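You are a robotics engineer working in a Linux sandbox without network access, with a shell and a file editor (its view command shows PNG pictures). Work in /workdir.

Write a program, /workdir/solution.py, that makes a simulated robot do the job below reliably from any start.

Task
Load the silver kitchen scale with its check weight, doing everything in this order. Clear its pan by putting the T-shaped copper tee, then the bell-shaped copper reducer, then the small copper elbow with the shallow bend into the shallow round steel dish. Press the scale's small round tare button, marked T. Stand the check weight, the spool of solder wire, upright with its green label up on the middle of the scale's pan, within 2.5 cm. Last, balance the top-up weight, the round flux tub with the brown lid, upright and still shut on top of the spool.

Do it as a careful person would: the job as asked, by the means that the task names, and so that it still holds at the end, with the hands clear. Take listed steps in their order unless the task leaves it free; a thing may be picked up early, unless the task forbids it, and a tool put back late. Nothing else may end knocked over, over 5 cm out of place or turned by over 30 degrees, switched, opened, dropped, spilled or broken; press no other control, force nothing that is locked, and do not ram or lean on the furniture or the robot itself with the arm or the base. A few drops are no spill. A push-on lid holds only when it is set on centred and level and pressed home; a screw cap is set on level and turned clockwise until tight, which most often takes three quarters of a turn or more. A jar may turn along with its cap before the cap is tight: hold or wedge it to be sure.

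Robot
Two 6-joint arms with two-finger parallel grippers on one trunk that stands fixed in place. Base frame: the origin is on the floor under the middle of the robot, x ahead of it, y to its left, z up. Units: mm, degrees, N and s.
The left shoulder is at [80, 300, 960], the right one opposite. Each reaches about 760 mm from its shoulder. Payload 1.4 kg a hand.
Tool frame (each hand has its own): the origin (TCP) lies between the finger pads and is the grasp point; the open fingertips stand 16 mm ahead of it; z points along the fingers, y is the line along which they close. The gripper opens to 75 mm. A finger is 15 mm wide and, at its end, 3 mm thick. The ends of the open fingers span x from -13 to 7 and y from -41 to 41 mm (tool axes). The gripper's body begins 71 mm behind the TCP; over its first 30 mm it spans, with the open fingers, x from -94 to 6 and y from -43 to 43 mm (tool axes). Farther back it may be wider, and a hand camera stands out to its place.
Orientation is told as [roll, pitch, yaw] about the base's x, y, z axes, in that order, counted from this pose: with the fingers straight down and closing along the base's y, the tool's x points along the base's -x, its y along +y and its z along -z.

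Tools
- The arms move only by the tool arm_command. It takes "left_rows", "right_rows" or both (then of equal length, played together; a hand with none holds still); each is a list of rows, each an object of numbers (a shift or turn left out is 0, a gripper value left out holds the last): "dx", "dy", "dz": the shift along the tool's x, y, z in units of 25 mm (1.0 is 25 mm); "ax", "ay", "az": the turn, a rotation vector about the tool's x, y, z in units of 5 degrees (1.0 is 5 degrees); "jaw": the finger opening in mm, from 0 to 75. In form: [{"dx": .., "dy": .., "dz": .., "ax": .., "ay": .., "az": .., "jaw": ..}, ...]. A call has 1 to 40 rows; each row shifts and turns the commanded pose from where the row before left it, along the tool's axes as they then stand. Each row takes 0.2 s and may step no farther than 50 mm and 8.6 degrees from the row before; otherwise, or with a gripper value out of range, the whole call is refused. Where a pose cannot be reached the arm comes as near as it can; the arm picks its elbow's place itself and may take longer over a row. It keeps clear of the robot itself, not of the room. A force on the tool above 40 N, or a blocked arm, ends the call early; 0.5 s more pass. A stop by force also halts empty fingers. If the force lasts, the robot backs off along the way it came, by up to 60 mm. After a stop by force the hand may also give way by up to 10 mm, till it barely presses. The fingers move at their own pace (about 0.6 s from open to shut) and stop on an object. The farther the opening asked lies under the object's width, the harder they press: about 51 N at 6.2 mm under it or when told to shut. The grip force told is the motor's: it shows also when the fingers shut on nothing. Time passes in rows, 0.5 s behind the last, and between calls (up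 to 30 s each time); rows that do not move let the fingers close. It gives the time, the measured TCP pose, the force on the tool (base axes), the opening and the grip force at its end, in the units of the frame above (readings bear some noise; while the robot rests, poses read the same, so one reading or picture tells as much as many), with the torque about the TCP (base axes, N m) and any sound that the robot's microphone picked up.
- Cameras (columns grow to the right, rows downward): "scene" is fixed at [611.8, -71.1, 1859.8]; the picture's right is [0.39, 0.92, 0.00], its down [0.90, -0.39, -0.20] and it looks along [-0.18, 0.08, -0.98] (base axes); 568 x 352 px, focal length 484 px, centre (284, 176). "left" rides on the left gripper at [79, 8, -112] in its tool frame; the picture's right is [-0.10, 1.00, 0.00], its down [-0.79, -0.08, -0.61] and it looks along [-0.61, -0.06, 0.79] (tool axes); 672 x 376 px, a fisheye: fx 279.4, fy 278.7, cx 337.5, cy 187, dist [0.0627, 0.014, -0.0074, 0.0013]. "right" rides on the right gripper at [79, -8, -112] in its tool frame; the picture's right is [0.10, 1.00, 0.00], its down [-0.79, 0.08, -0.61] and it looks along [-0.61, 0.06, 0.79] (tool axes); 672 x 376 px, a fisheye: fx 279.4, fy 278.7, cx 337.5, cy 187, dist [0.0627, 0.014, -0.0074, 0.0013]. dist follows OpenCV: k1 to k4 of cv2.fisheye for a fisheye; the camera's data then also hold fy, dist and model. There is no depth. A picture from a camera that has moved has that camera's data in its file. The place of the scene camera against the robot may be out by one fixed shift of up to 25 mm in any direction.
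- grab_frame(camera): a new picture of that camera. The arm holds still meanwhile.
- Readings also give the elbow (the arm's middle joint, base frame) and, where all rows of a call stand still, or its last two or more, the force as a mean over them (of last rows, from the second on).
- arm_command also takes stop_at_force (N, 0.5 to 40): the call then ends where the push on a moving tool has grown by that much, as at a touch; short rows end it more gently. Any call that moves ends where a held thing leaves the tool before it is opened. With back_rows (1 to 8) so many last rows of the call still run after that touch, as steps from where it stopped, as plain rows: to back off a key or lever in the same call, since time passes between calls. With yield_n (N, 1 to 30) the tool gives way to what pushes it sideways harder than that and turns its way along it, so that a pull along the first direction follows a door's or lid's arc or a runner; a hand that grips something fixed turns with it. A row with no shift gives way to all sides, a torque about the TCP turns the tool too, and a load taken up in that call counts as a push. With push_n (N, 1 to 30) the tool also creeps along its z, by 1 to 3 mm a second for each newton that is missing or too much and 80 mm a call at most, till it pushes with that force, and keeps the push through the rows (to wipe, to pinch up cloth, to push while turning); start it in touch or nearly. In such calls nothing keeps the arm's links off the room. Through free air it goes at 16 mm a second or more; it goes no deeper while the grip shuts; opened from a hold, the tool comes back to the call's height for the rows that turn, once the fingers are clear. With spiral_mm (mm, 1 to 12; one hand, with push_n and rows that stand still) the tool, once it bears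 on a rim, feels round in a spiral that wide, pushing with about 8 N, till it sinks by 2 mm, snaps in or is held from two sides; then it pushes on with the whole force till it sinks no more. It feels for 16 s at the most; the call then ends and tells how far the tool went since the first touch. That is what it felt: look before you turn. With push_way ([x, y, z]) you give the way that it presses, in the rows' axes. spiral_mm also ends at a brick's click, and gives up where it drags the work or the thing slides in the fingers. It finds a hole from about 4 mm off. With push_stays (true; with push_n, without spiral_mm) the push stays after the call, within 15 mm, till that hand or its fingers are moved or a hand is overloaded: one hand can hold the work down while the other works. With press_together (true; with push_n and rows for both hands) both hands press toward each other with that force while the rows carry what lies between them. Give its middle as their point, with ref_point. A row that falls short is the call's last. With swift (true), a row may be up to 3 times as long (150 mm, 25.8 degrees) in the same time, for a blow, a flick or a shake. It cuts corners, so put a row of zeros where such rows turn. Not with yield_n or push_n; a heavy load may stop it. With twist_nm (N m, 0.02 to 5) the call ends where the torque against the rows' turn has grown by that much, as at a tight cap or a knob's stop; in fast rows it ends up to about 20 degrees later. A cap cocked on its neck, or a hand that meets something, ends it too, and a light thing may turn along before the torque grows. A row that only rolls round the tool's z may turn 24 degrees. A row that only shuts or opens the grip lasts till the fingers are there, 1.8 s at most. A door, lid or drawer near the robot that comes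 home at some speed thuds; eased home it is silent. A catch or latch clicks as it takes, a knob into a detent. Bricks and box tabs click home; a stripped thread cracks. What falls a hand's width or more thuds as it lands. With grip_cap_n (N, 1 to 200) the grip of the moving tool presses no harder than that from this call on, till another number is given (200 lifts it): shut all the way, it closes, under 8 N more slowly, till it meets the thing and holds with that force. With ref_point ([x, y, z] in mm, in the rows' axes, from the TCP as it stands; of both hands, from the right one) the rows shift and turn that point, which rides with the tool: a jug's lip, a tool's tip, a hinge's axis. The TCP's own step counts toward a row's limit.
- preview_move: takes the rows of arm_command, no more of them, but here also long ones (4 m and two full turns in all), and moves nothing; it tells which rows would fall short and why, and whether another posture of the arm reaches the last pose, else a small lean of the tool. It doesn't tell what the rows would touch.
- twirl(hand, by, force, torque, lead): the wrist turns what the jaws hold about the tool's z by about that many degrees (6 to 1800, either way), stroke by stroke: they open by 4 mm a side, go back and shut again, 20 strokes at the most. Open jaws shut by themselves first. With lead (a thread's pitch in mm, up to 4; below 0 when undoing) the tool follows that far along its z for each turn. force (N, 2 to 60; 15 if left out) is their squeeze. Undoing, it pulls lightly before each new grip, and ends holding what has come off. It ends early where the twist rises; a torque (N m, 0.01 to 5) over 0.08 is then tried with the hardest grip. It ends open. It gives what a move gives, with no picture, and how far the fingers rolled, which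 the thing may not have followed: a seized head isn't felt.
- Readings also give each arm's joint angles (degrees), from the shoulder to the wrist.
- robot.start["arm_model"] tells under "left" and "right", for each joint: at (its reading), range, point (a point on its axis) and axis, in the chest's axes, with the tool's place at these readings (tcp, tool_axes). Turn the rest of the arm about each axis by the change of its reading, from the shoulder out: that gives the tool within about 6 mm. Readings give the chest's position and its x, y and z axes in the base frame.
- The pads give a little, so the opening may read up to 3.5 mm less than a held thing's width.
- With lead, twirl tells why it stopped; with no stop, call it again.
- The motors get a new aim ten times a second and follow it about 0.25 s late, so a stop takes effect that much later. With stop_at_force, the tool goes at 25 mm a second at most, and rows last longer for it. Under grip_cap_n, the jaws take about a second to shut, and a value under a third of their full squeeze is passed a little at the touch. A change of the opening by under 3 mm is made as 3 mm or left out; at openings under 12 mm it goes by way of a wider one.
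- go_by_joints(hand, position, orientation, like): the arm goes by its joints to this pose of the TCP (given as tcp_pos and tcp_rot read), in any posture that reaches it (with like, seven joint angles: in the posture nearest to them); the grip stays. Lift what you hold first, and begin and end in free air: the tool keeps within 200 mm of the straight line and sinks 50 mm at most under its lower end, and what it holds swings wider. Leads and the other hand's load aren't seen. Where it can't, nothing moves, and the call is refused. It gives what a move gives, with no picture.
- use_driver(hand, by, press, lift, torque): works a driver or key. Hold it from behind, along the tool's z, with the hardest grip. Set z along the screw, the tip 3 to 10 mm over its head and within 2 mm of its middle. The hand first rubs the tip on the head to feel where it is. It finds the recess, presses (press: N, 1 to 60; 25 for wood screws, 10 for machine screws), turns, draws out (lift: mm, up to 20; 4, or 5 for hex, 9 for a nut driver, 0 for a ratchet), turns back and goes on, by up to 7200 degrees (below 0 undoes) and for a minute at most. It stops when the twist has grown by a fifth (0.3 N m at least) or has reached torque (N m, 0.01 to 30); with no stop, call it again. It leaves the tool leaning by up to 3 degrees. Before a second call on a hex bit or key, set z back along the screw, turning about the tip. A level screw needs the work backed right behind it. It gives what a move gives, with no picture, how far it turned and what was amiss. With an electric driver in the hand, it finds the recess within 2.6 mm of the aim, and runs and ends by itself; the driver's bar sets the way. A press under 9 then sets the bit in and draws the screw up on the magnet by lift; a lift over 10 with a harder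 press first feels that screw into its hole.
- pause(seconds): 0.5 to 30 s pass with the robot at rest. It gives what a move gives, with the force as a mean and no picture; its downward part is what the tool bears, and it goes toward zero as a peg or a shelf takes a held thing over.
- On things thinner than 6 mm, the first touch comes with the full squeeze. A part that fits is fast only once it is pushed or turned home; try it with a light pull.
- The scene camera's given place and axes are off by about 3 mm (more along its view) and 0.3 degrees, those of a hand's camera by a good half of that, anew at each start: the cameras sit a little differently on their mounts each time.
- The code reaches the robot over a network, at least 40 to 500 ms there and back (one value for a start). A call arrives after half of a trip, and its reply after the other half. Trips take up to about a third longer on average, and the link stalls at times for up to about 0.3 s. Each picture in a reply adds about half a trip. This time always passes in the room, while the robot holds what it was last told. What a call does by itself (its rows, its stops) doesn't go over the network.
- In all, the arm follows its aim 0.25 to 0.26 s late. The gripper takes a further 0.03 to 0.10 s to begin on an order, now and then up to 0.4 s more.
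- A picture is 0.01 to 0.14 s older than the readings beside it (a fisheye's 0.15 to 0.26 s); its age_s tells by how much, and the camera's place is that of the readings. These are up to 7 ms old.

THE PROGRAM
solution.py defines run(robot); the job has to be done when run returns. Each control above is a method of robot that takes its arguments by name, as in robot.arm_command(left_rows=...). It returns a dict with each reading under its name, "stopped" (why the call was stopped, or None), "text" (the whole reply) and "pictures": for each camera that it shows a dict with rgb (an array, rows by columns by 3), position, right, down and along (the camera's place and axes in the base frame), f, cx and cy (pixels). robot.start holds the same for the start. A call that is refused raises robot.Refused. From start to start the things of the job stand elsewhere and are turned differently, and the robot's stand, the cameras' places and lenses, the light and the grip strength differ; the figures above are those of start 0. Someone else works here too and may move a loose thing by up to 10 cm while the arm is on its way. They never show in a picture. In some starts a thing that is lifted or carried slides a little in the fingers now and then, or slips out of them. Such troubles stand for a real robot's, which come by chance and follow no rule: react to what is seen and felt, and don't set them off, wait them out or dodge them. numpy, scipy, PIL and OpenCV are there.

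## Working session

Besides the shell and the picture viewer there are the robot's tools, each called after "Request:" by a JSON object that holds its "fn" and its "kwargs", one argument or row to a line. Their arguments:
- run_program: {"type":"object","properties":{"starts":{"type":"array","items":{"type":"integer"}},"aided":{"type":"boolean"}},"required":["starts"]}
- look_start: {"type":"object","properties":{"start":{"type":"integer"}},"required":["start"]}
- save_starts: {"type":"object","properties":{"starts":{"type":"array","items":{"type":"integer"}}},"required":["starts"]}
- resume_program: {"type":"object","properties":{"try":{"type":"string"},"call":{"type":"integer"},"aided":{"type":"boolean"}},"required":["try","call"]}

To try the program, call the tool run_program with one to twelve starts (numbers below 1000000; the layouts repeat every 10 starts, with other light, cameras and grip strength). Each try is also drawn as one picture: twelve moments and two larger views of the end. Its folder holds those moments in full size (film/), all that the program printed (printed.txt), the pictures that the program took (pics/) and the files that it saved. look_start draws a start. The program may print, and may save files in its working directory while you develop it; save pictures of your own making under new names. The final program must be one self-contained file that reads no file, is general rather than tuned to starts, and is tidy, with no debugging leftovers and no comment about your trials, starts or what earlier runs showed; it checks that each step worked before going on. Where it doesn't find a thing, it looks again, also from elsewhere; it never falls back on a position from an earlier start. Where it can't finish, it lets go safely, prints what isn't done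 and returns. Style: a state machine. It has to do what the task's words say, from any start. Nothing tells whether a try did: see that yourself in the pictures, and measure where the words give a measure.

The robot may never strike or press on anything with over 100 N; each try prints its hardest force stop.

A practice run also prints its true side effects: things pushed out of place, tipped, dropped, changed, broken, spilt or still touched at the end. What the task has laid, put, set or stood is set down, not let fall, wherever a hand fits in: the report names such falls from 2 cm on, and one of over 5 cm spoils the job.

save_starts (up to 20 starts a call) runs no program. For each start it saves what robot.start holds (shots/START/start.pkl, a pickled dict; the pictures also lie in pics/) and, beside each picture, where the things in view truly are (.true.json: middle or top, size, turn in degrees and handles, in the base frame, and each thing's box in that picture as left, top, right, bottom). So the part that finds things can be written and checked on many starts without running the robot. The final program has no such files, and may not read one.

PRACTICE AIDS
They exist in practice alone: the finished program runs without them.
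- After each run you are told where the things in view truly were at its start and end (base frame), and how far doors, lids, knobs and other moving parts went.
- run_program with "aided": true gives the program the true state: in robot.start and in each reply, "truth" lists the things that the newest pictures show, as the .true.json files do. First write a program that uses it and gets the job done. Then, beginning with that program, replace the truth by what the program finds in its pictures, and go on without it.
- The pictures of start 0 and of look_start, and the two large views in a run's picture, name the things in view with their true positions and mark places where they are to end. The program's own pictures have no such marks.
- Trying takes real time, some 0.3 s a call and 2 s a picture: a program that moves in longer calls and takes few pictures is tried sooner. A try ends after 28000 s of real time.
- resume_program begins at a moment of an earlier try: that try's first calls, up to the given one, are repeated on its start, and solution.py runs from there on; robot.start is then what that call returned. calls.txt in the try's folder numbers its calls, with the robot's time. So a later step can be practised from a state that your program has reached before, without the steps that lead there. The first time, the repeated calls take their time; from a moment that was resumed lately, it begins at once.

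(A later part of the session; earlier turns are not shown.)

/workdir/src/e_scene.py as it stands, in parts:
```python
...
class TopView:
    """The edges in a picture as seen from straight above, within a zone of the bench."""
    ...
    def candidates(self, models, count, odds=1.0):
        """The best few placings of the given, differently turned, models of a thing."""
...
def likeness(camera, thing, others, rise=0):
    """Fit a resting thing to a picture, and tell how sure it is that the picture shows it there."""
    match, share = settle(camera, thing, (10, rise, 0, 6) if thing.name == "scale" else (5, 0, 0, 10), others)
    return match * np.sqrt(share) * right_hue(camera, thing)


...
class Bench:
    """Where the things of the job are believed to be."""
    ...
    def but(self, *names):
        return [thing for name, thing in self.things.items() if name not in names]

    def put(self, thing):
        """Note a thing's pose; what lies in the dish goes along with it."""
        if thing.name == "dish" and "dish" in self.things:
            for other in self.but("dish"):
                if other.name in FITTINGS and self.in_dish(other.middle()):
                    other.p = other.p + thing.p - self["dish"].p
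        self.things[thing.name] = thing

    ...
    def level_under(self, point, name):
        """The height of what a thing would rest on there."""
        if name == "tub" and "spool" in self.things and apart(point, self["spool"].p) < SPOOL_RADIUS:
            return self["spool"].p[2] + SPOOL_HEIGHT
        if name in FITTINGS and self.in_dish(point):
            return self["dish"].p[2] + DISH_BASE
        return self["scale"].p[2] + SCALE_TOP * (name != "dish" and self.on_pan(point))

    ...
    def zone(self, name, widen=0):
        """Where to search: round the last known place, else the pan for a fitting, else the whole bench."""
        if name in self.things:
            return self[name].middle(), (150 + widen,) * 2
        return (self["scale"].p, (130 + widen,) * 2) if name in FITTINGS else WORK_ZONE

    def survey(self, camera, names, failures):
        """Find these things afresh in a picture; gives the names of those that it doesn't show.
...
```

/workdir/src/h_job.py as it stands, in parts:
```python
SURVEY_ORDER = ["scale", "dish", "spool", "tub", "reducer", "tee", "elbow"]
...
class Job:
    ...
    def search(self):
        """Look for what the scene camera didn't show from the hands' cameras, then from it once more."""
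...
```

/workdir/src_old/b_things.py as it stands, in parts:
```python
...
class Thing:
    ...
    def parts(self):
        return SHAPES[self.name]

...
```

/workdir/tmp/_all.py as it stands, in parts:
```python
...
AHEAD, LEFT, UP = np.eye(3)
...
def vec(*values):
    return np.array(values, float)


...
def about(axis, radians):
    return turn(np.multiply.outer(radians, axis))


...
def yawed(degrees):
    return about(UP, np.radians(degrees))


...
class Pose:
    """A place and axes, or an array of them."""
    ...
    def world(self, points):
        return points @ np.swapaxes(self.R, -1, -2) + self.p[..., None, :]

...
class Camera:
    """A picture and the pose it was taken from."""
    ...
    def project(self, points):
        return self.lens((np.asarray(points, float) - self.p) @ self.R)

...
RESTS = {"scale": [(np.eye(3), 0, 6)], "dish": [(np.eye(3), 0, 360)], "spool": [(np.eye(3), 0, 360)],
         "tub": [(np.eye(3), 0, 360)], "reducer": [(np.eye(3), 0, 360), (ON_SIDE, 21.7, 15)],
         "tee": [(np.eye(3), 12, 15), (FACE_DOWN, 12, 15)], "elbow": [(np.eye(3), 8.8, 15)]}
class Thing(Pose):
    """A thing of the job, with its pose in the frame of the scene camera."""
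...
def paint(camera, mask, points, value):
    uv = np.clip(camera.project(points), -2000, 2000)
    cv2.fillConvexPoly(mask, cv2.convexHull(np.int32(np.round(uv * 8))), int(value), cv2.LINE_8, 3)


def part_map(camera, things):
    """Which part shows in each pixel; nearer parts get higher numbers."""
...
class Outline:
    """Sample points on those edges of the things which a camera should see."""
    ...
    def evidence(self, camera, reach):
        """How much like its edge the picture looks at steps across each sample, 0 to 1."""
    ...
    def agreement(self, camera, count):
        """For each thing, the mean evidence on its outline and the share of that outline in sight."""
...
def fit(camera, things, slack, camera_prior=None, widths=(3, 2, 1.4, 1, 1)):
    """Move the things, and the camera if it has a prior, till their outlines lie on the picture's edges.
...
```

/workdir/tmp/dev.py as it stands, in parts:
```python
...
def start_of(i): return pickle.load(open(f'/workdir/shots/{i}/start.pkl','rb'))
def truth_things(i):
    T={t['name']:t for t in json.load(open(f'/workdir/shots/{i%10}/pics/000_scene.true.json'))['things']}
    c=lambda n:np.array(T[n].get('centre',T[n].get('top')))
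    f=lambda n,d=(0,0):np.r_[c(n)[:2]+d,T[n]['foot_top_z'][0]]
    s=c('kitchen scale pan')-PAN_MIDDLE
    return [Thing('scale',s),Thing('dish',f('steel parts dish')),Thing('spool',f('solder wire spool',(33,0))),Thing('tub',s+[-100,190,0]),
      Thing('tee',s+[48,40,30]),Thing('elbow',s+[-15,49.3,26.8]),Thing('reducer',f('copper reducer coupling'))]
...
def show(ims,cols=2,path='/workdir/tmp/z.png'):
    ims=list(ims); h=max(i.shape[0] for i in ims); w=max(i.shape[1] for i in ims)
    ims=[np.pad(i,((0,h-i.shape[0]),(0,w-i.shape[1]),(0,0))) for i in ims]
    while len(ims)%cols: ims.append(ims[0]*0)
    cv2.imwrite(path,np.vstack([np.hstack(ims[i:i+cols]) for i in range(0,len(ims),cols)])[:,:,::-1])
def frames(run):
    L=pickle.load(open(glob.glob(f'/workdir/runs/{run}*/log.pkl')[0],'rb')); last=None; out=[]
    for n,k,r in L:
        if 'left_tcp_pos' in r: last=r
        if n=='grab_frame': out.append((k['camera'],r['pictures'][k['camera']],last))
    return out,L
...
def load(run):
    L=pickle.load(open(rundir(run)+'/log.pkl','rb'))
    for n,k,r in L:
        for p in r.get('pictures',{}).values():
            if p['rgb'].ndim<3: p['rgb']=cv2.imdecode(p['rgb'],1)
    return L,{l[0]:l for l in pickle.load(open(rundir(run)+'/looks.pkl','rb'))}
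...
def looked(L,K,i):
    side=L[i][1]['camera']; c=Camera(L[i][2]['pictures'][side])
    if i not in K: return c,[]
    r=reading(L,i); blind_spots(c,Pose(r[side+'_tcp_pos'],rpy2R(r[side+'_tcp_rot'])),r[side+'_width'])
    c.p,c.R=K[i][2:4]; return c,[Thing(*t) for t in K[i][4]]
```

```bash
cd /workdir; grep -H "Trouble" runs/01[04]_*/printed.txt runs/02[2-9]_*/printed.txt | cut -c1-170; grep -h "held \[" runs/02[6-9]_*/dbg.txt | python3 -c "
import sys,re
for l in sys.stdin:
    v=[float(x) for x in re.search(r'\[([^]]*)\]',l)[1].split()]
    if max(map(abs,v))>6: print(l.strip())
"
```

```text
runs/010_start0/printed.txt:Trouble in take (reducer): the hand does not come to its place
runs/010_start0/printed.txt:Trouble in set_down (spool): lost sight of the scale
runs/010_start0/printed.txt:Trouble in set_down (spool): lost sight of the scale
runs/010_start0/printed.txt:Trouble in set_down (spool): lost sight of the scale
runs/010_start0/printed.txt:Trouble in set_down (spool): lost sight of the scale
runs/010_start0/printed.txt:Trouble in carry (spool): stopped in row 7 (right hand): the held thing left the tool
runs/010_start0/printed.txt:Trouble in set_down (spool): lost sight of the scale
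runs/010_start3/printed.txt:Trouble in take (tub): the fingers shut to 21 mm instead of 70
runs/010_start3/printed.txt:Trouble in take (tub): stopped in row 1 (left hand): the held thing left the tool
runs/010_start3/printed.txt:Trouble in take (tub): stopped in row 1 (left hand): the held thing left the tool
runs/010_start3/printed.txt:Trouble in take (tub): stopped in row 4 (left hand): the held thing left the tool
runs/010_start3/printed.txt:Trouble in take (tub): the fingers shut to 0 mm instead of 70
runs/010_start3/printed.txt:Trouble in take (tub): the fingers shut to 0 mm instead of 70
runs/014_start0/printed.txt:Trouble in take (tub): the fingers shut to 0 mm instead of 72
runs/014_start0/printed.txt:Trouble in take (tub): the fingers shut to 0 mm instead of 72
runs/014_start4/printed.txt:Trouble in take (tub): the fingers shut to 0 mm instead of 72
runs/014_start4/printed.txt:Trouble in take (tub): the fingers shut to 0 mm instead of 72
runs/014_start4/printed.txt:Trouble in take (tub): the fingers shut to 0 mm instead of 72
runs/014_start4/printed.txt:Trouble in take (tub): the fingers shut to 0 mm instead of 72
runs/014_start5/printed.txt:Trouble in lift (spool): stopped in row 9 (left hand): the arm was blocked
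runs/014_start5/printed.txt:Trouble in lift (spool): stopped in row 9 (left hand): the arm was blocked
runs/014_start5/printed.txt:Trouble in lift (spool): stopped in row 9 (left hand): the arm was blocked
runs/014_start5/printed.txt:Trouble in lift (spool): stopped in row 9 (left hand): the arm was blocked
runs/022_start1/printed.txt:Trouble in carry (reducer): stopped in row 6 (left hand): the held thing left the tool
runs/022_start2/printed.txt:Trouble in lift (tee): stopped in row 6 (left hand): the held thing left the tool
runs/022_start9/printed.txt:Trouble in approach (elbow): no way to bring the elbow to its place
runs/022_start9/printed.txt:Trouble in approach (elbow): no way to bring the elbow to its place
runs/022_start9/printed.txt:Trouble in approach (elbow): no way to bring the elbow to its place
runs/022_start9/printed.txt:Trouble in approach (elbow): no way to bring the elbow to its place
runs/022_start9/printed.txt:Trouble in approach (elbow): no way to bring the elbow to its place
runs/026_start106/printed.txt:Trouble in lift (spool): stopped in row 10 (right hand): the held thing left the tool
runs/026_start108/printed.txt:Trouble in set_down (spool): lost sight of the scale
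runs/026_start108/printed.txt:Trouble in set_down (spool): lost sight of the scale
runs/026_start108/printed.txt:Trouble in set_down (spool): the spool keeps missing its place
runs/027_start140/printed.txt:Trouble in lift (spool): stopped in row 10 (right hand): the held thing left the tool
runs/028_start206/printed.txt:Trouble in carry (spool): stopped in row 8 (right hand): the held thing left the tool
runs/029_start208/printed.txt:Trouble in lift (tee): stopped in row 10 (left hand): the held thing left the tool
runs/029_start208/printed.txt:Trouble in lift (tee): stopped in row 6 (left hand): the held thing left the tool
runs/029_start208/printed.txt:Trouble in lift (tee): stopped in row 9 (left hand): the held thing left the tool
runs/029_start209/printed.txt:Trouble in carry (elbow): the elbow does not come over its place
runs/029_start209/printed.txt:Trouble in lift (spool): stopped in row 9 (right hand): the held thing left the tool
runs/029_start209/printed.txt:Trouble in approach (tub): no way to bring the tub to its place
runs/029_start209/printed.txt:Trouble in approach (tub): no way to bring the tub to its place
runs/029_start209/printed.txt:Trouble in approach (tub): no way to bring the tub to its place
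runs/029_start209/printed.txt:Trouble in approach (tub): no way to bring the tub to its place
runs/029_start209/printed.txt:Trouble in approach (tub): no way to bring the tub to its place
held [ 2.9 -2.6 -6.5] tilt 12
held [-1.8 -1.2 -6.4] tilt 5
held [-1.7 -1.1 -6.4] tilt 5
held [ -5.4  -1.6 -24.4] tilt 0
held [ -4.1  -4.1 -23.8] tilt 0
held [ -3.9  -4.2 -23.9] tilt 0
held [ 2.4 -6.8  1.6] tilt 0
held [ 3.7 -7.8  1.5] tilt 1
```

```bash
cd /workdir/tmp; python3 - <<'E'
from dev import *
ims=[]
for run,near in (('030_start300',17),('030_start302',54),('030_start302',86),('030_start303',17),('030_start306',17),('030_start307',17),('030_start301',98),('030_start307',150)):
    L,K=load(run); i=near
    while not (L[i][0]=='grab_frame' and L[i][1]['camera']=='scene'): i+=1
    c=Camera(L[i][2]['pictures']['scene']); s=truth_things(int(run[-1]))[0]; uv=c.project(s.p+vec(30,60 if near<97 else -30,0))
    S=2.6; M=np.array([[S,0,170-S*uv[0]],[0,S,170-S*uv[1]]]); im=cv2.warpAffine(c.rgb,M,(340,340),flags=cv2.INTER_CUBIC); cv2.putText(im,run[-3:]+' '+str(i),(5,20),0,0.6,(255,255,0),2); ims.append(im)
show(ims,4)
E
```

```text
(no output)
```

View /workdir/tmp/z.png

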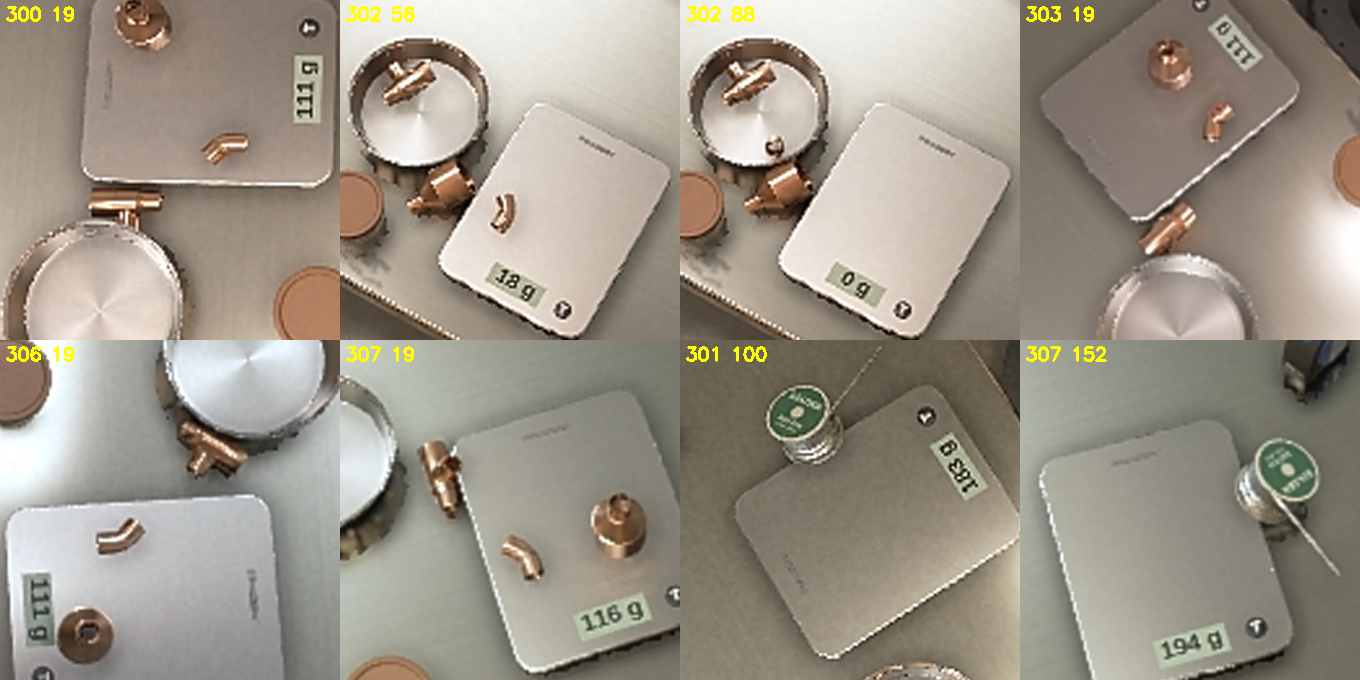

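```bash
cd /workdir; sed -n '/^recover reducer left call 53/,/^take elbow/p' runs/030_start302/dbg.txt | grep -vE "seek (scale|dish|spool|tub)" | cut -c1-150 | head -70; cat tmp/plan_test.py
```

```text
recover reducer left call 53 t 126.1
    go 54 to [ 526.2  104.9 1007.8] miss [ 0.2 -0.8 -0.7] 0.3 ln36 w58.7 F [-0.1 -0.6 -1.7]
clear_view reducer left call 54 t 128.5
    go 55 to [ 276.4  424.9 1049.9] miss [-0.2 -1.5 -1.8] 0.2 ln15 w37.6 F [ 0.3 -1.  -1. ]
survey reducer None call 55 t 134.4
    seek reducer 0.56 [441.2 117.7 910.3] 53 0
    seek tee 0.46 [563.6 221.7 913.6] -24 1
    seek elbow 0.62 [487.2  53.5 915.4] -3 1
approach reducer None call 56 t 134.4
    go 57 to [427.5 134.2 993.9] miss [ 1.5  1.3 -0.3] 0.2 ln29 w62.6 F [-1.8  1.9  0.3]
    look 58 s223 err [  4.4  -2.4 -10.7] [ 2.2  3.4 -0.6] sca44/92 dis64/44 spo62/68 tub64/53 elb71/72 tee36/31 red22/67d3
    seek reducer 0.62 [490.2 123.3 888.6] 0 1
    seek reducer 0.34 [506.4 111.4 910.3] 150 0
    look 60 s222 err [  4.5  -2.2 -10.8] [ 2.2  3.4 -0.6] sca46/89 dis65/38 spo62/67 tub64/53 elb71/72 tee38/31 red24/56
    seek reducer 0.63 [492.  124.3 888.6] 0 1
    seek reducer 0.34 [506.5 111.4 910.3] 150 0
recover reducer left call 61 t 141.1
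    grip 62 (63,) 62.6 0.1
    go 63 to [ 411.9  148.  1039.5] miss [ 0.   0.6 -0.1] 0.3 ln29 w62.6 F [-0.2  0.1 -2. ]
clear_view reducer left call 63 t 147.2
    go 64 to [ 276.4  424.9 1049.9] miss [ 0.2 -0.1 -0. ] 0.1 ln15 w37.6 F [-1.4 -1.3 -1.9]
survey reducer None call 64 t 152.0
    seek reducer 0.51 [488.8 126.7 888.6] 0 1
    seek tee 0.44 [563.8 222.1 913.6] -27 1
    seek elbow 0.62 [487.2  53.5 915.4] -3 1
approach reducer None call 65 t 152.0
    go 66 to [441.  103.4 969.3] miss [ 1.1 -0.4  0.3] 0.2 ln49 w54.5 F [-2.8  2.8 -2. ]
    look 67 s127 err [ 7.6  1.8 -9.1] [ 3.8  3.2 -0.5] sca35/59 dis55/33 tub57/74 elb69/69 tee58/36 red10/63d2
    seek reducer 0.37 [540.1 251.7 910.3] 172 0
    seek reducer 0.37 [472.  115.5 910.3] -176 0
    look 69 s129 err [ 7.8  1.6 -9. ] [ 3.8  3.2 -0.5] sca35/61 dis56/37 tub56/74 elb70/67 tee68/19 red17/42d2
    seek reducer 0.39 [572.4 244.  923.3] 134 0
    seek reducer 0.16 [527.3 217.6 910.3] -137 0
recover reducer left call 70 t 159.7
    grip 71 (55,) 54.5 0.1
    go 72 to [ 416.    90.6 1007.8] miss [-0.5  0.9 -0.9] 0.4 ln49 w54.5 F [ 1.9  0.6 -2.4]
clear_view reducer left call 72 t 166.0
    go 73 to [ 276.4  424.9 1049.9] miss [ 0.8 -0.8 -2.2] 0.3 ln15 w37.6 F [-1.7 -0.9 -3.3]
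survey reducer None call 73 t 171.2
    seek reducer 0.44 [526.  242.9 923.3] -170 0
    seek tee 0.38 [562.1 223.  913.6] -26 1
    seek elbow 0.62 [487.1  53.4 915.4] -3 1
approach elbow None call 74 t 171.2
    go 75 to [447.   41.1 995.8] miss [-0.1  1.   0.7] 0.2 ln34 w40.7 F [-3.   3.7 -3.4]
    look 76 s211 err [ 6.6  1.7 -8.1] [ 3.7  2.8 -0.7] sca32/66 dis75/27 spo66/68 tub69/72 elb81/71 tee56/29 red10/65
    go 77 to [469.   48.5 951.6] miss [ 0.3 -0.1  0.6] 0.3 ln34 w40.7 F [-1.4  0.4  1.3]
    look 78 s168 err [ 5.5  0.3 -8.9] [ 3.4  3.1 -1. ] sca35/83 dis61/23 spo57/45 tub63/66 elb80/67 tee59/27 red10/62
take elbow left call 78 t 182.6
from dev import *
def desc(arm,p):
    q=arm.linkage.joints(p); lean=np.degrees(np.arccos(-p.R[2,2])); 
    return f'{arm.side[0]} az{heading(p.R[:,1])-90-arm.bearing(p.p):4.0f} ln{lean:3.0f} tl{np.degrees(np.arcsin(p.R[2,1])):3.0f} sp{arm.linkage.spare(q):3.0f}'
def job(a):
    i,seed=a
    class R: start=start_of(i)
    arms=[Arm(R,s) for s in ('left','right')]; B=Bench()
    for t in truth_things(i): B.put(t)
    out=f'{i} '
    if seed:
        rng=np.random.default_rng(seed)
        for _ in range(100):
            d=yawed(rng.uniform(0,360))[:,0]*rng.uniform(50,100); p=B['dish'].p+d
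            if SHAPES['scale'][0][1][0].distance(B['scale'].own(p)+UP*10)>80 and apart(p,B['tub'].p)>118: break
        B['dish'].p=p; out+=f'dish {p[:2]} r{apart(p,arms[0].linkage.base):.0f}'
    for n in ('tee','reducer','elbow','tare','spool','tub'):
        t0=time.time()
        if seed and n=='tare': break
        if n=='tare': arm,p=plan_press(arms,B); out+='\n   tare '+desc(arm,p); continue
        try: arm,g=plan_transfer(arms,B,B[n])
        except Trouble as e: out+=f'\n   {n} FAIL {e}'; del B.things[n]; continue
        th=B[n]; gg=Obstacles(B.but('tub') if n=='tub' else B.but(),890).gaps(g.pose[None],hand_balls(g.opening)); del B.things[n]
        c,p,fall=placing(arm,B,g.held,th,g.width); t1=time.time()-t0
        gp=Obstacles(B.but(),890,DESTINATION[n]).gaps(p[None],hand_balls(release_opening(g.width),g.held))
        arm.read=g.pose.shifted(UP*20); arm.q=arm.linkage.joints(arm.read); t0=time.time(); ob=Obstacles(B.but(),890); balls=hand_balls(g.width,g.held)
        try:
            r=route(arm,p.shifted(UP*HANDLING[n].hover),balls,ob,14); P=Pose([x.p for x in r],[x.R for x in r])
            rs=f'route top {P.p[:,2].max():.0f} gap {np.minimum(*ob.gaps(P,balls)).min():.0f} sp {arm.linkage.spare(arm.linkage.joints(P)).min():.0f}'
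        except Trouble as e: rs='FAIL '+str(e)
        B.things[n]=g.held.at(p@g.held)
        if not seed or g.cost+c>9 or 'FAIL' in rs:
          out+=f'\n   {n:7} c{g.cost:4.1f} w{g.width} o{g.opening:.0f} {desc(arm,g.pose)} gap{gg[1][0]:3.0f} | f{fall:.0f} c{c:4.1f} {desc(arm,p)} gap{gp[1][0]:3.0f} at{((B[n].middle()-B[DESTINATION[n]].p)[:2]).round().astype(int)} {rs} t{t1:.1f} {time.time()-t0:.1f}'
    print(out,flush=True)
if __name__=='__main__':
    import multiprocessing as mp
    jobs=[(i,0) for i in map(int,sys.argv[1].split(','))] if len(sys.argv)<3 else [(k%10,k+1) for k in range(int(sys.argv[2]))]
    mp.Pool(2).map(job,jobs,1)
```

```bash
cd /workdir/tmp; cat > t5.py <<'E'
from dev import *
run='030_start302'; L,K=load(run)
c=Camera(L[56][2]['pictures']['scene']); h,th=looked(L,K,58)
B=Bench()
for t in th: B.put(t)
ims=[]
def crop(c,th,at,half,flip=False):
    m=c.project(at); S=420/(2*half); s=-1 if flip else 1; M=np.array([[s*S,0,210-s*S*m[0]],[0,s*S,210-s*S*m[1]]]); im=cv2.warpAffine(c.rgb,M,(420,420),flags=cv2.INTER_CUBIC)
    o=Outline(c,th); e=o.evidence(c,1)[1].max(1)
    for p,k,w in zip(o.uv@M[:,:2].T+M[:,2],e,o.owner):
        if w==0: cv2.circle(im,np.int32(p.round()),2,(0,255,0) if k>.35 else (255,0,255),-1)
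    return im
at=vec(478,130,905)
r=B['reducer']; print(r.p,r.R[:,2])
ims=[crop(c,[r]+B.but('reducer'),at,45),crop(h,[r]+B.but('reducer'),at,130,True)]
for view in (c,h):
  for axes,height,step in RESTS['reducer']:
    V=TopView(view,at,(80,80)); models=[Thing('reducer',np.r_[at[:2],888.6+height],yawed(y)@axes) for y in range(0,360,step)]
    for t in V.candidates(models,3):
        s=[likeness(v,t,B.but('reducer')) for v in (c,h)]; print(view is c,height,t.p,t.R[:,2],np.round(s,2))
        if height and len(ims)<6 and view is c: ims+=[crop(c,[t]+B.but('reducer'),at,45),crop(h,[t]+B.but('reducer'),at,130,True)]
show(ims,3)
E
python3 t5.py
```

```text
[440.4 120.7 910.3] [ 1. -0. -0.]
True 0 [490.5 123.7 888.6] [-0. -0.  1.] [0.5 0.1]
True 0 [471.9 117.8 888.6] [ 0. -0.  1.] [0.5 0.1]
True 0 [467.5 121.2 888.6] [ 0. -0.  1.] [0.5 0.2]
True 21.7 [508.8 115.4 910.3] [-0.9  0.4  0. ] [0.5 0.3]
True 21.7 [443.1 121.2 910.3] [ 1.  -0.1 -0. ] [0.6 0.2]
True 21.7 [489.1 101.2 910.3] [-0.7  0.8 -0. ] [0.4 0.2]
False 0 [494.7 121.4 888.6] [-0. -0.  1.] [0.5 0.2]
False 0 [468.6 120.4 888.6] [-0. -0.  1.] [0.5 0.1]
False 0 [458.9 122.7 888.6] [ 0. -0.  1.] [0.3 0.2]
False 21.7 [506.3 111.8 910.3] [-0.9  0.5  0. ] [0.4 0.3]
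False 21.7 [481.9 114.6 910.3] [-0.8  0.5  0. ] [0.3 0.3]
False 21.7 [496.3 102.5 910.3] [-0.1  1.   0. ] [0.3 0.2]
```

View /workdir/tmp/z.png

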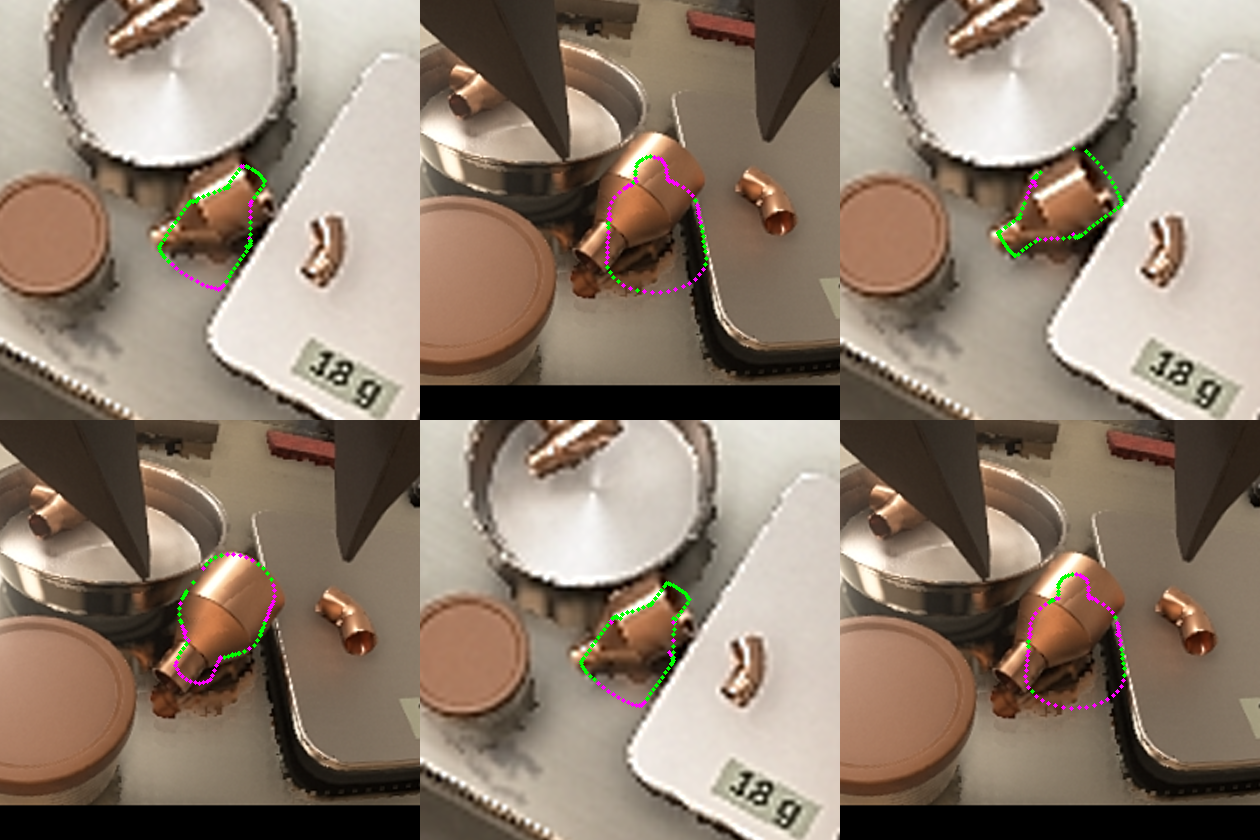

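```bash
cd /workdir/tmp; cat > t6.py <<'E'
from dev import *
def crop(c,th,at,half,flip=False,N=300):
    m=c.project(at); S=N/(2*half); s=-1 if flip else 1; M=np.array([[s*S,0,N/2-s*S*m[0]],[0,s*S,N/2-s*S*m[1]]]); im=cv2.warpAffine(c.rgb,M,(N,N),flags=cv2.INTER_CUBIC)
    o=Outline(c,th); e=o.evidence(c,1)[1].max(1)
    for p,k,w in zip(o.uv@M[:,:2].T+M[:,2],e,o.owner):
        if w==0: cv2.circle(im,np.int32(p.round()),1,(0,255,0) if k>.35 else (255,0,255),-1)
    return im
def case(run,look,name):
    L,K=load(run); h,th=looked(L,K,look); i=look+1
    if not (L[i][0]=='grab_frame' and L[i][1]['camera']=='scene'):
        while not (L[i][0]=='grab_frame' and L[i][1]['camera']=='scene'): i-=1
    B=Bench()
    for t in th: B.put(t)
    return B,Camera(L[i][2]['pictures']['scene']),h,name
def fill(camera,thing,others):
    mask,layers=part_map(camera,[thing]+others)
    own=np.isin(mask,[k+1 for k,l in enumerate(layers) if l[1]==0])
    w=camera.cues[...,0]; return np.mean(w[own]>np.median(w[::4,::4])+0.1) if own.any() else 0
def joint(views,t,others):
    s=0
    for v in views:
        m,sh=Outline(v,[t]+others).agreement(v,1+len(others)); s+=m[0]*np.sqrt(sh[0])*fill(v,t,others)
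    return s
def tilted(views,t):
    t=t.at(t)
    for v in views*3: fit(v,[t],(4,4,12,12),widths=(3,2,1.4))
    return t
def cands(B,view,name,others):
    middle,half=B.zone(name); V=TopView(view,middle,(60,60)); level=B.level_under(middle,name); out=[]
    for axes,height,step in RESTS[name]:
        out+=V.candidates([Thing(name,np.r_[middle[:2],level+height],yawed(y)@axes) for y in range(0,360,step)],3)
    return out
if __name__=='__main__':
  ims=[]
  for a in (('030_start302',58,'reducer'),('030_start302',67,'reducer'),('030_start303',21,'tee'),('030_start306',21,'tee'),('030_start307',21,'tee'),('030_start303',33,'tee')):
    try: B,c,h,name=case(*a)
    except Exception as e: print(a,e); continue
    others=B.but(name); t0=time.time(); C=[t for v in (c,h) for t in cands(B,v,name,others)]; t1=time.time()
    if name=='tee': C=[t.at(t@Pose(vec(0,0,0),about(AHEAD,r))) for t in C for r in (0,-1,1)]
    R=sorted([(joint((c,h),t,others),k,t) for k,t in enumerate(tilted((c,h),t) for t in C)],key=lambda r:-r[0])
    print(a,f'{t1-t0:.1f} {time.time()-t1:.1f}',[(round(s,2),k) for s,k,t in R[:6]],R[0][2].middle()-B['scale'].p,R[0][2].R[2])
    t=R[0][2]; ims+=[crop(c,[t]+others,t.middle(),32),crop(h,[t]+others,t.middle(),85,True)]
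  show(ims,4)
E
grep -E "^ +look" ../runs/030_start30[367]/dbg.txt | awk '{print $1,$3}' | sed 's/.*start//' | awk '$2>16 && $2<40' | tr '\n' ' '; python3 t6.py
```

```text
303/dbg.txt: 21 303/dbg.txt: 24 303/dbg.txt: 26 303/dbg.txt: 33 303/dbg.txt: 35 303/dbg.txt: 37 303/dbg.txt: 39 306/dbg.txt: 21 306/dbg.txt: 23 306/dbg.txt: 25 306/dbg.txt: 35 306/dbg.txt: 39 307/dbg.txt: 21 307/dbg.txt: 23 307/dbg.txt: 25 307/dbg.txt: 27 307/dbg.txt: 30 307/dbg.txt: 33 307/dbg.txt: 36 307/dbg.txt: 39 ('030_start302', 58, 'reducer') 0.2 0.6 [(np.float64(0.72), 7), (np.float64(0.69), 0), (np.float64(0.67), 5), (np.float64(0.66), 3), (np.float64(0.63), 2), (np.float64(0.63), 8)] [-32.8 109.7  47.6] [0.3 0.2 0.9]
('030_start302', 67, 'reducer') 0.2 0.6 [(np.float64(0.38), 9), (np.float64(0.29), 11), (np.float64(0.22), 10), (np.float64(0.18), 8), (np.float64(0.16), 3), (np.float64(0.16), 4)] [  2.5 112.   19.2] [-1.  0. -0.]
('030_start303', 21, 'tee') 0.2 1.7 [(np.float64(0.57), 25), (np.float64(0.54), 34), (np.float64(0.52), 22), (np.float64(0.51), 1), (np.float64(0.5), 10), (np.float64(0.48), 2)] [ 93.1 105.2  16.9] [ 0.1 -1.   0.1]
('030_start306', 21, 'tee') 0.2 1.8 [(np.float64(0.83), 0), (np.float64(0.83), 18), (np.float64(0.81), 9), (np.float64(0.81), 27), (np.float64(0.81), 29), (np.float64(0.8), 35)] [ 70.  121.9  12.2] [ 0.  -0.2  1. ]
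('030_start307', 21, 'tee') 0.2 1.7 [(np.float64(0.79), 10), (np.float64(0.79), 16), (np.float64(0.79), 31), (np.float64(0.79), 20), (np.float64(0.79), 13), (np.float64(0.77), 23)] [74.3 98.9 15.7] [-0.1  1.  -0.2]
('030_start303', 33, 'tee') 0.3 2.0 [(np.float64(0.62), 19), (np.float64(0.62), 4), (np.float64(0.62), 22), (np.float64(0.61), 10), (np.float64(0.61), 18), (np.float64(0.58), 21)] [ 72.3 107.2  15.9] [ 0.3 -0.8  0.5]
```

View /workdir/tmp/z.png

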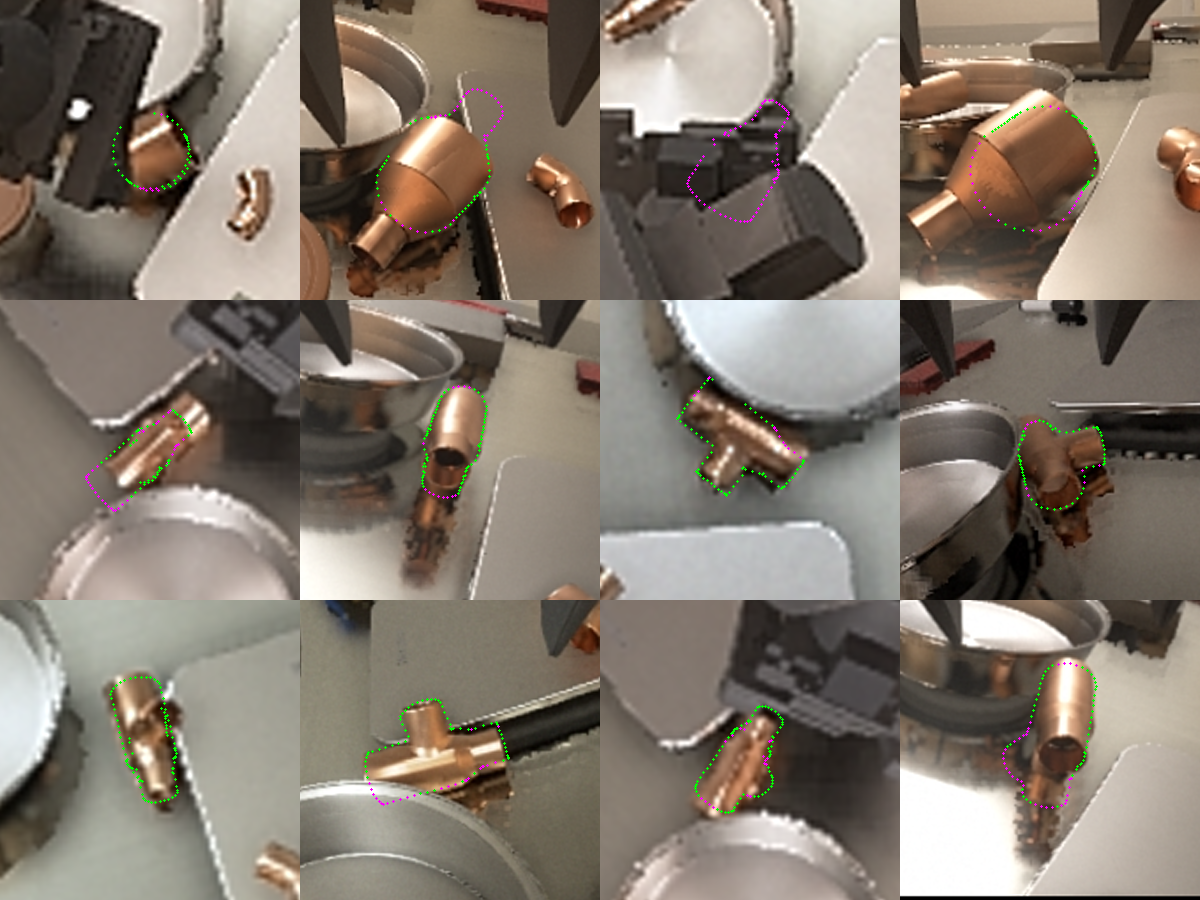

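```bash
cd /workdir/tmp; cat t2.py; cat t3.py; cat > t7.py <<'E'
from dev import *
def fills(camera,thing):
    kind,shapes=thing.parts[-1]; area=np.zeros_like(camera.blind)
    for s in shapes: paint(camera,area,thing.world(s.corners),1)
    ring=cv2.dilate(area,np.ones((25,25),np.uint8))>area
    w=camera.cues[...,0]; base=np.percentile(w[ring],30)
    return [np.mean(w[area>0]>base+d) for d in (0.06,0.1,0.15)]+[base]
def job(i):
    c=Camera(start_of(i)['pictures']['scene']); B=Bench(); miss=B.survey(c,SURVEY_ORDER,0)
    return {n:fills(c,B[n]) for n in ('tee','elbow','reducer','tub') if n not in miss}
if __name__=='__main__':
    import multiprocessing as mp
    R=mp.Pool(2).map(job,range(100,160))
    np.set_printoptions(precision=2)
    for n in ('tee','elbow','reducer','tub'):
        a=np.array([r[n] for r in R if n in r]); print(n,len(a),a.min(0),np.median(a,0),a.max(0))
E
time python3 t7.py
```

```text
from dev import *
def job(i):
    C=Camera(start_of(i)['pictures']['scene']); B=Bench(); sc={}
    seek=B.seek
    def s2(*a):
        r=seek(*a); sc[a[1]]=r[0]; return r
    B.seek=s2
    miss=B.survey(C,SURVEY_ORDER,0); T={t.name:t for t in truth_things(i)}
    if 'scale' in miss: return i,sc,{},miss
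    s=B['scale']
    err={t.name:apart(s.own(t.p),T['scale'].own(T[t.name].p)) for t in B.but('scale')}; err['scale']=np.linalg.norm(s.p-T['scale'].p)/4
    err['yaw']=abs(heading(s.R[:,0])); 
    if 'tee' in B.things: err['teeyaw']=abs(heading(B['tee'].R[:,0]))/2+20*(B['tee'].R[2,2]<0)
    if 'spool' in B.things: err['wire']=abs(heading(B['spool'].R[:,0]))/2
    return i,sc,err,miss
if __name__=='__main__':
    import multiprocessing as mp
    cv2.setNumThreads(1)
    R=mp.Pool(2).map(job,list(range(20))+list(range(100,160)),1)
    for n in SURVEY_ORDER:
        v=sorted((round(r[1].get(n,0)*100),r[0]) for r in R); print(n,CONVINCING[n],v[:5],'median',v[len(v)//2][0])
    for i,sc,err,miss in R:
        bad={k:round(v) for k,v in err.items() if v>7.5}
        if bad or miss: print(i,bad,miss,{k:round(v*100) for k,v in sc.items()})
# replay scene surveys of runs with the bench of the previous look; report jumps and weak scores
from dev import *
def job(run):
    L,K=load(run); out=run
    for i,(n,k,r) in enumerate(L):
        prev=[j for j in K if j<i]
        if n!='grab_frame' or k['camera']!='scene' or not prev or L[i-1][0]=='grab_frame': continue
        B=Bench()
        for t in K[max(prev)][4]: B.things[t[0]]=Thing(*t)
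        old={n:t.middle() for n,t in B.things.items()}; sc={}; seek=B.seek
        def s2(*a):
            r=seek(*a); sc[a[1]]=r[0]; return r
        B.seek=s2
        stacked=apart(old['tub'],old['spool'])<20
        miss=B.survey(Camera(r['pictures']['scene']),[n for n in SURVEY_ORDER if not(stacked and n=='spool')],0)
        out+=f'\n  {i} '+' '.join(f'{n[:3]}{s*100:.0f}'+(f'(d{apart(old[n],B[n].middle()):.0f})' if apart(old[n],B[n].middle())>5 else '') for n,s in sc.items())+(str(miss) if miss else '')
    print(out,flush=True)
if __name__=='__main__':
    import multiprocessing as mp
    cv2.setNumThreads(1); mp.Pool(2).map(job,sys.argv[1:],1)
tee 60 [ 0.71  0.53  0.34 -0.01] [0.85 0.71 0.52 0.05] [0.97 0.87 0.69 0.17]
elbow 60 [ 0.76  0.52  0.21 -0.01] [0.86 0.69 0.45 0.05] [0.95 0.8  0.62 0.19]
reducer 60 [ 0.83  0.68  0.46 -0.01] [0.95 0.83 0.62 0.06] [0.99 0.92 0.85 0.19]
tub 57 [ 0.53  0.43  0.28 -0.01] [0.97 0.94 0.87 0.04] [1.   0.99 0.97 0.13]
real	3m21.759s
user	6m12.919s
sys	0m2.030s
```

```bash
cd /workdir; wc -l src/*.py; cat build.sh
```

```text
  148 src/a_geom.py
  155 src/b_things.py
  120 src/c_fit.py
   70 src/d_hand.py
  192 src/e_scene.py
  249 src/f_arm.py
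  216 src/g_plan.py
  348 src/h_job.py
 1498 total
#!/bin/bash
# usage: build.sh [experiment tail]  (dev build with logging)
cd /workdir; cat src/[a-z]_*.py "$@" tmp/logwrap.py > solution.py; python3 -m py_compile solution.py
```

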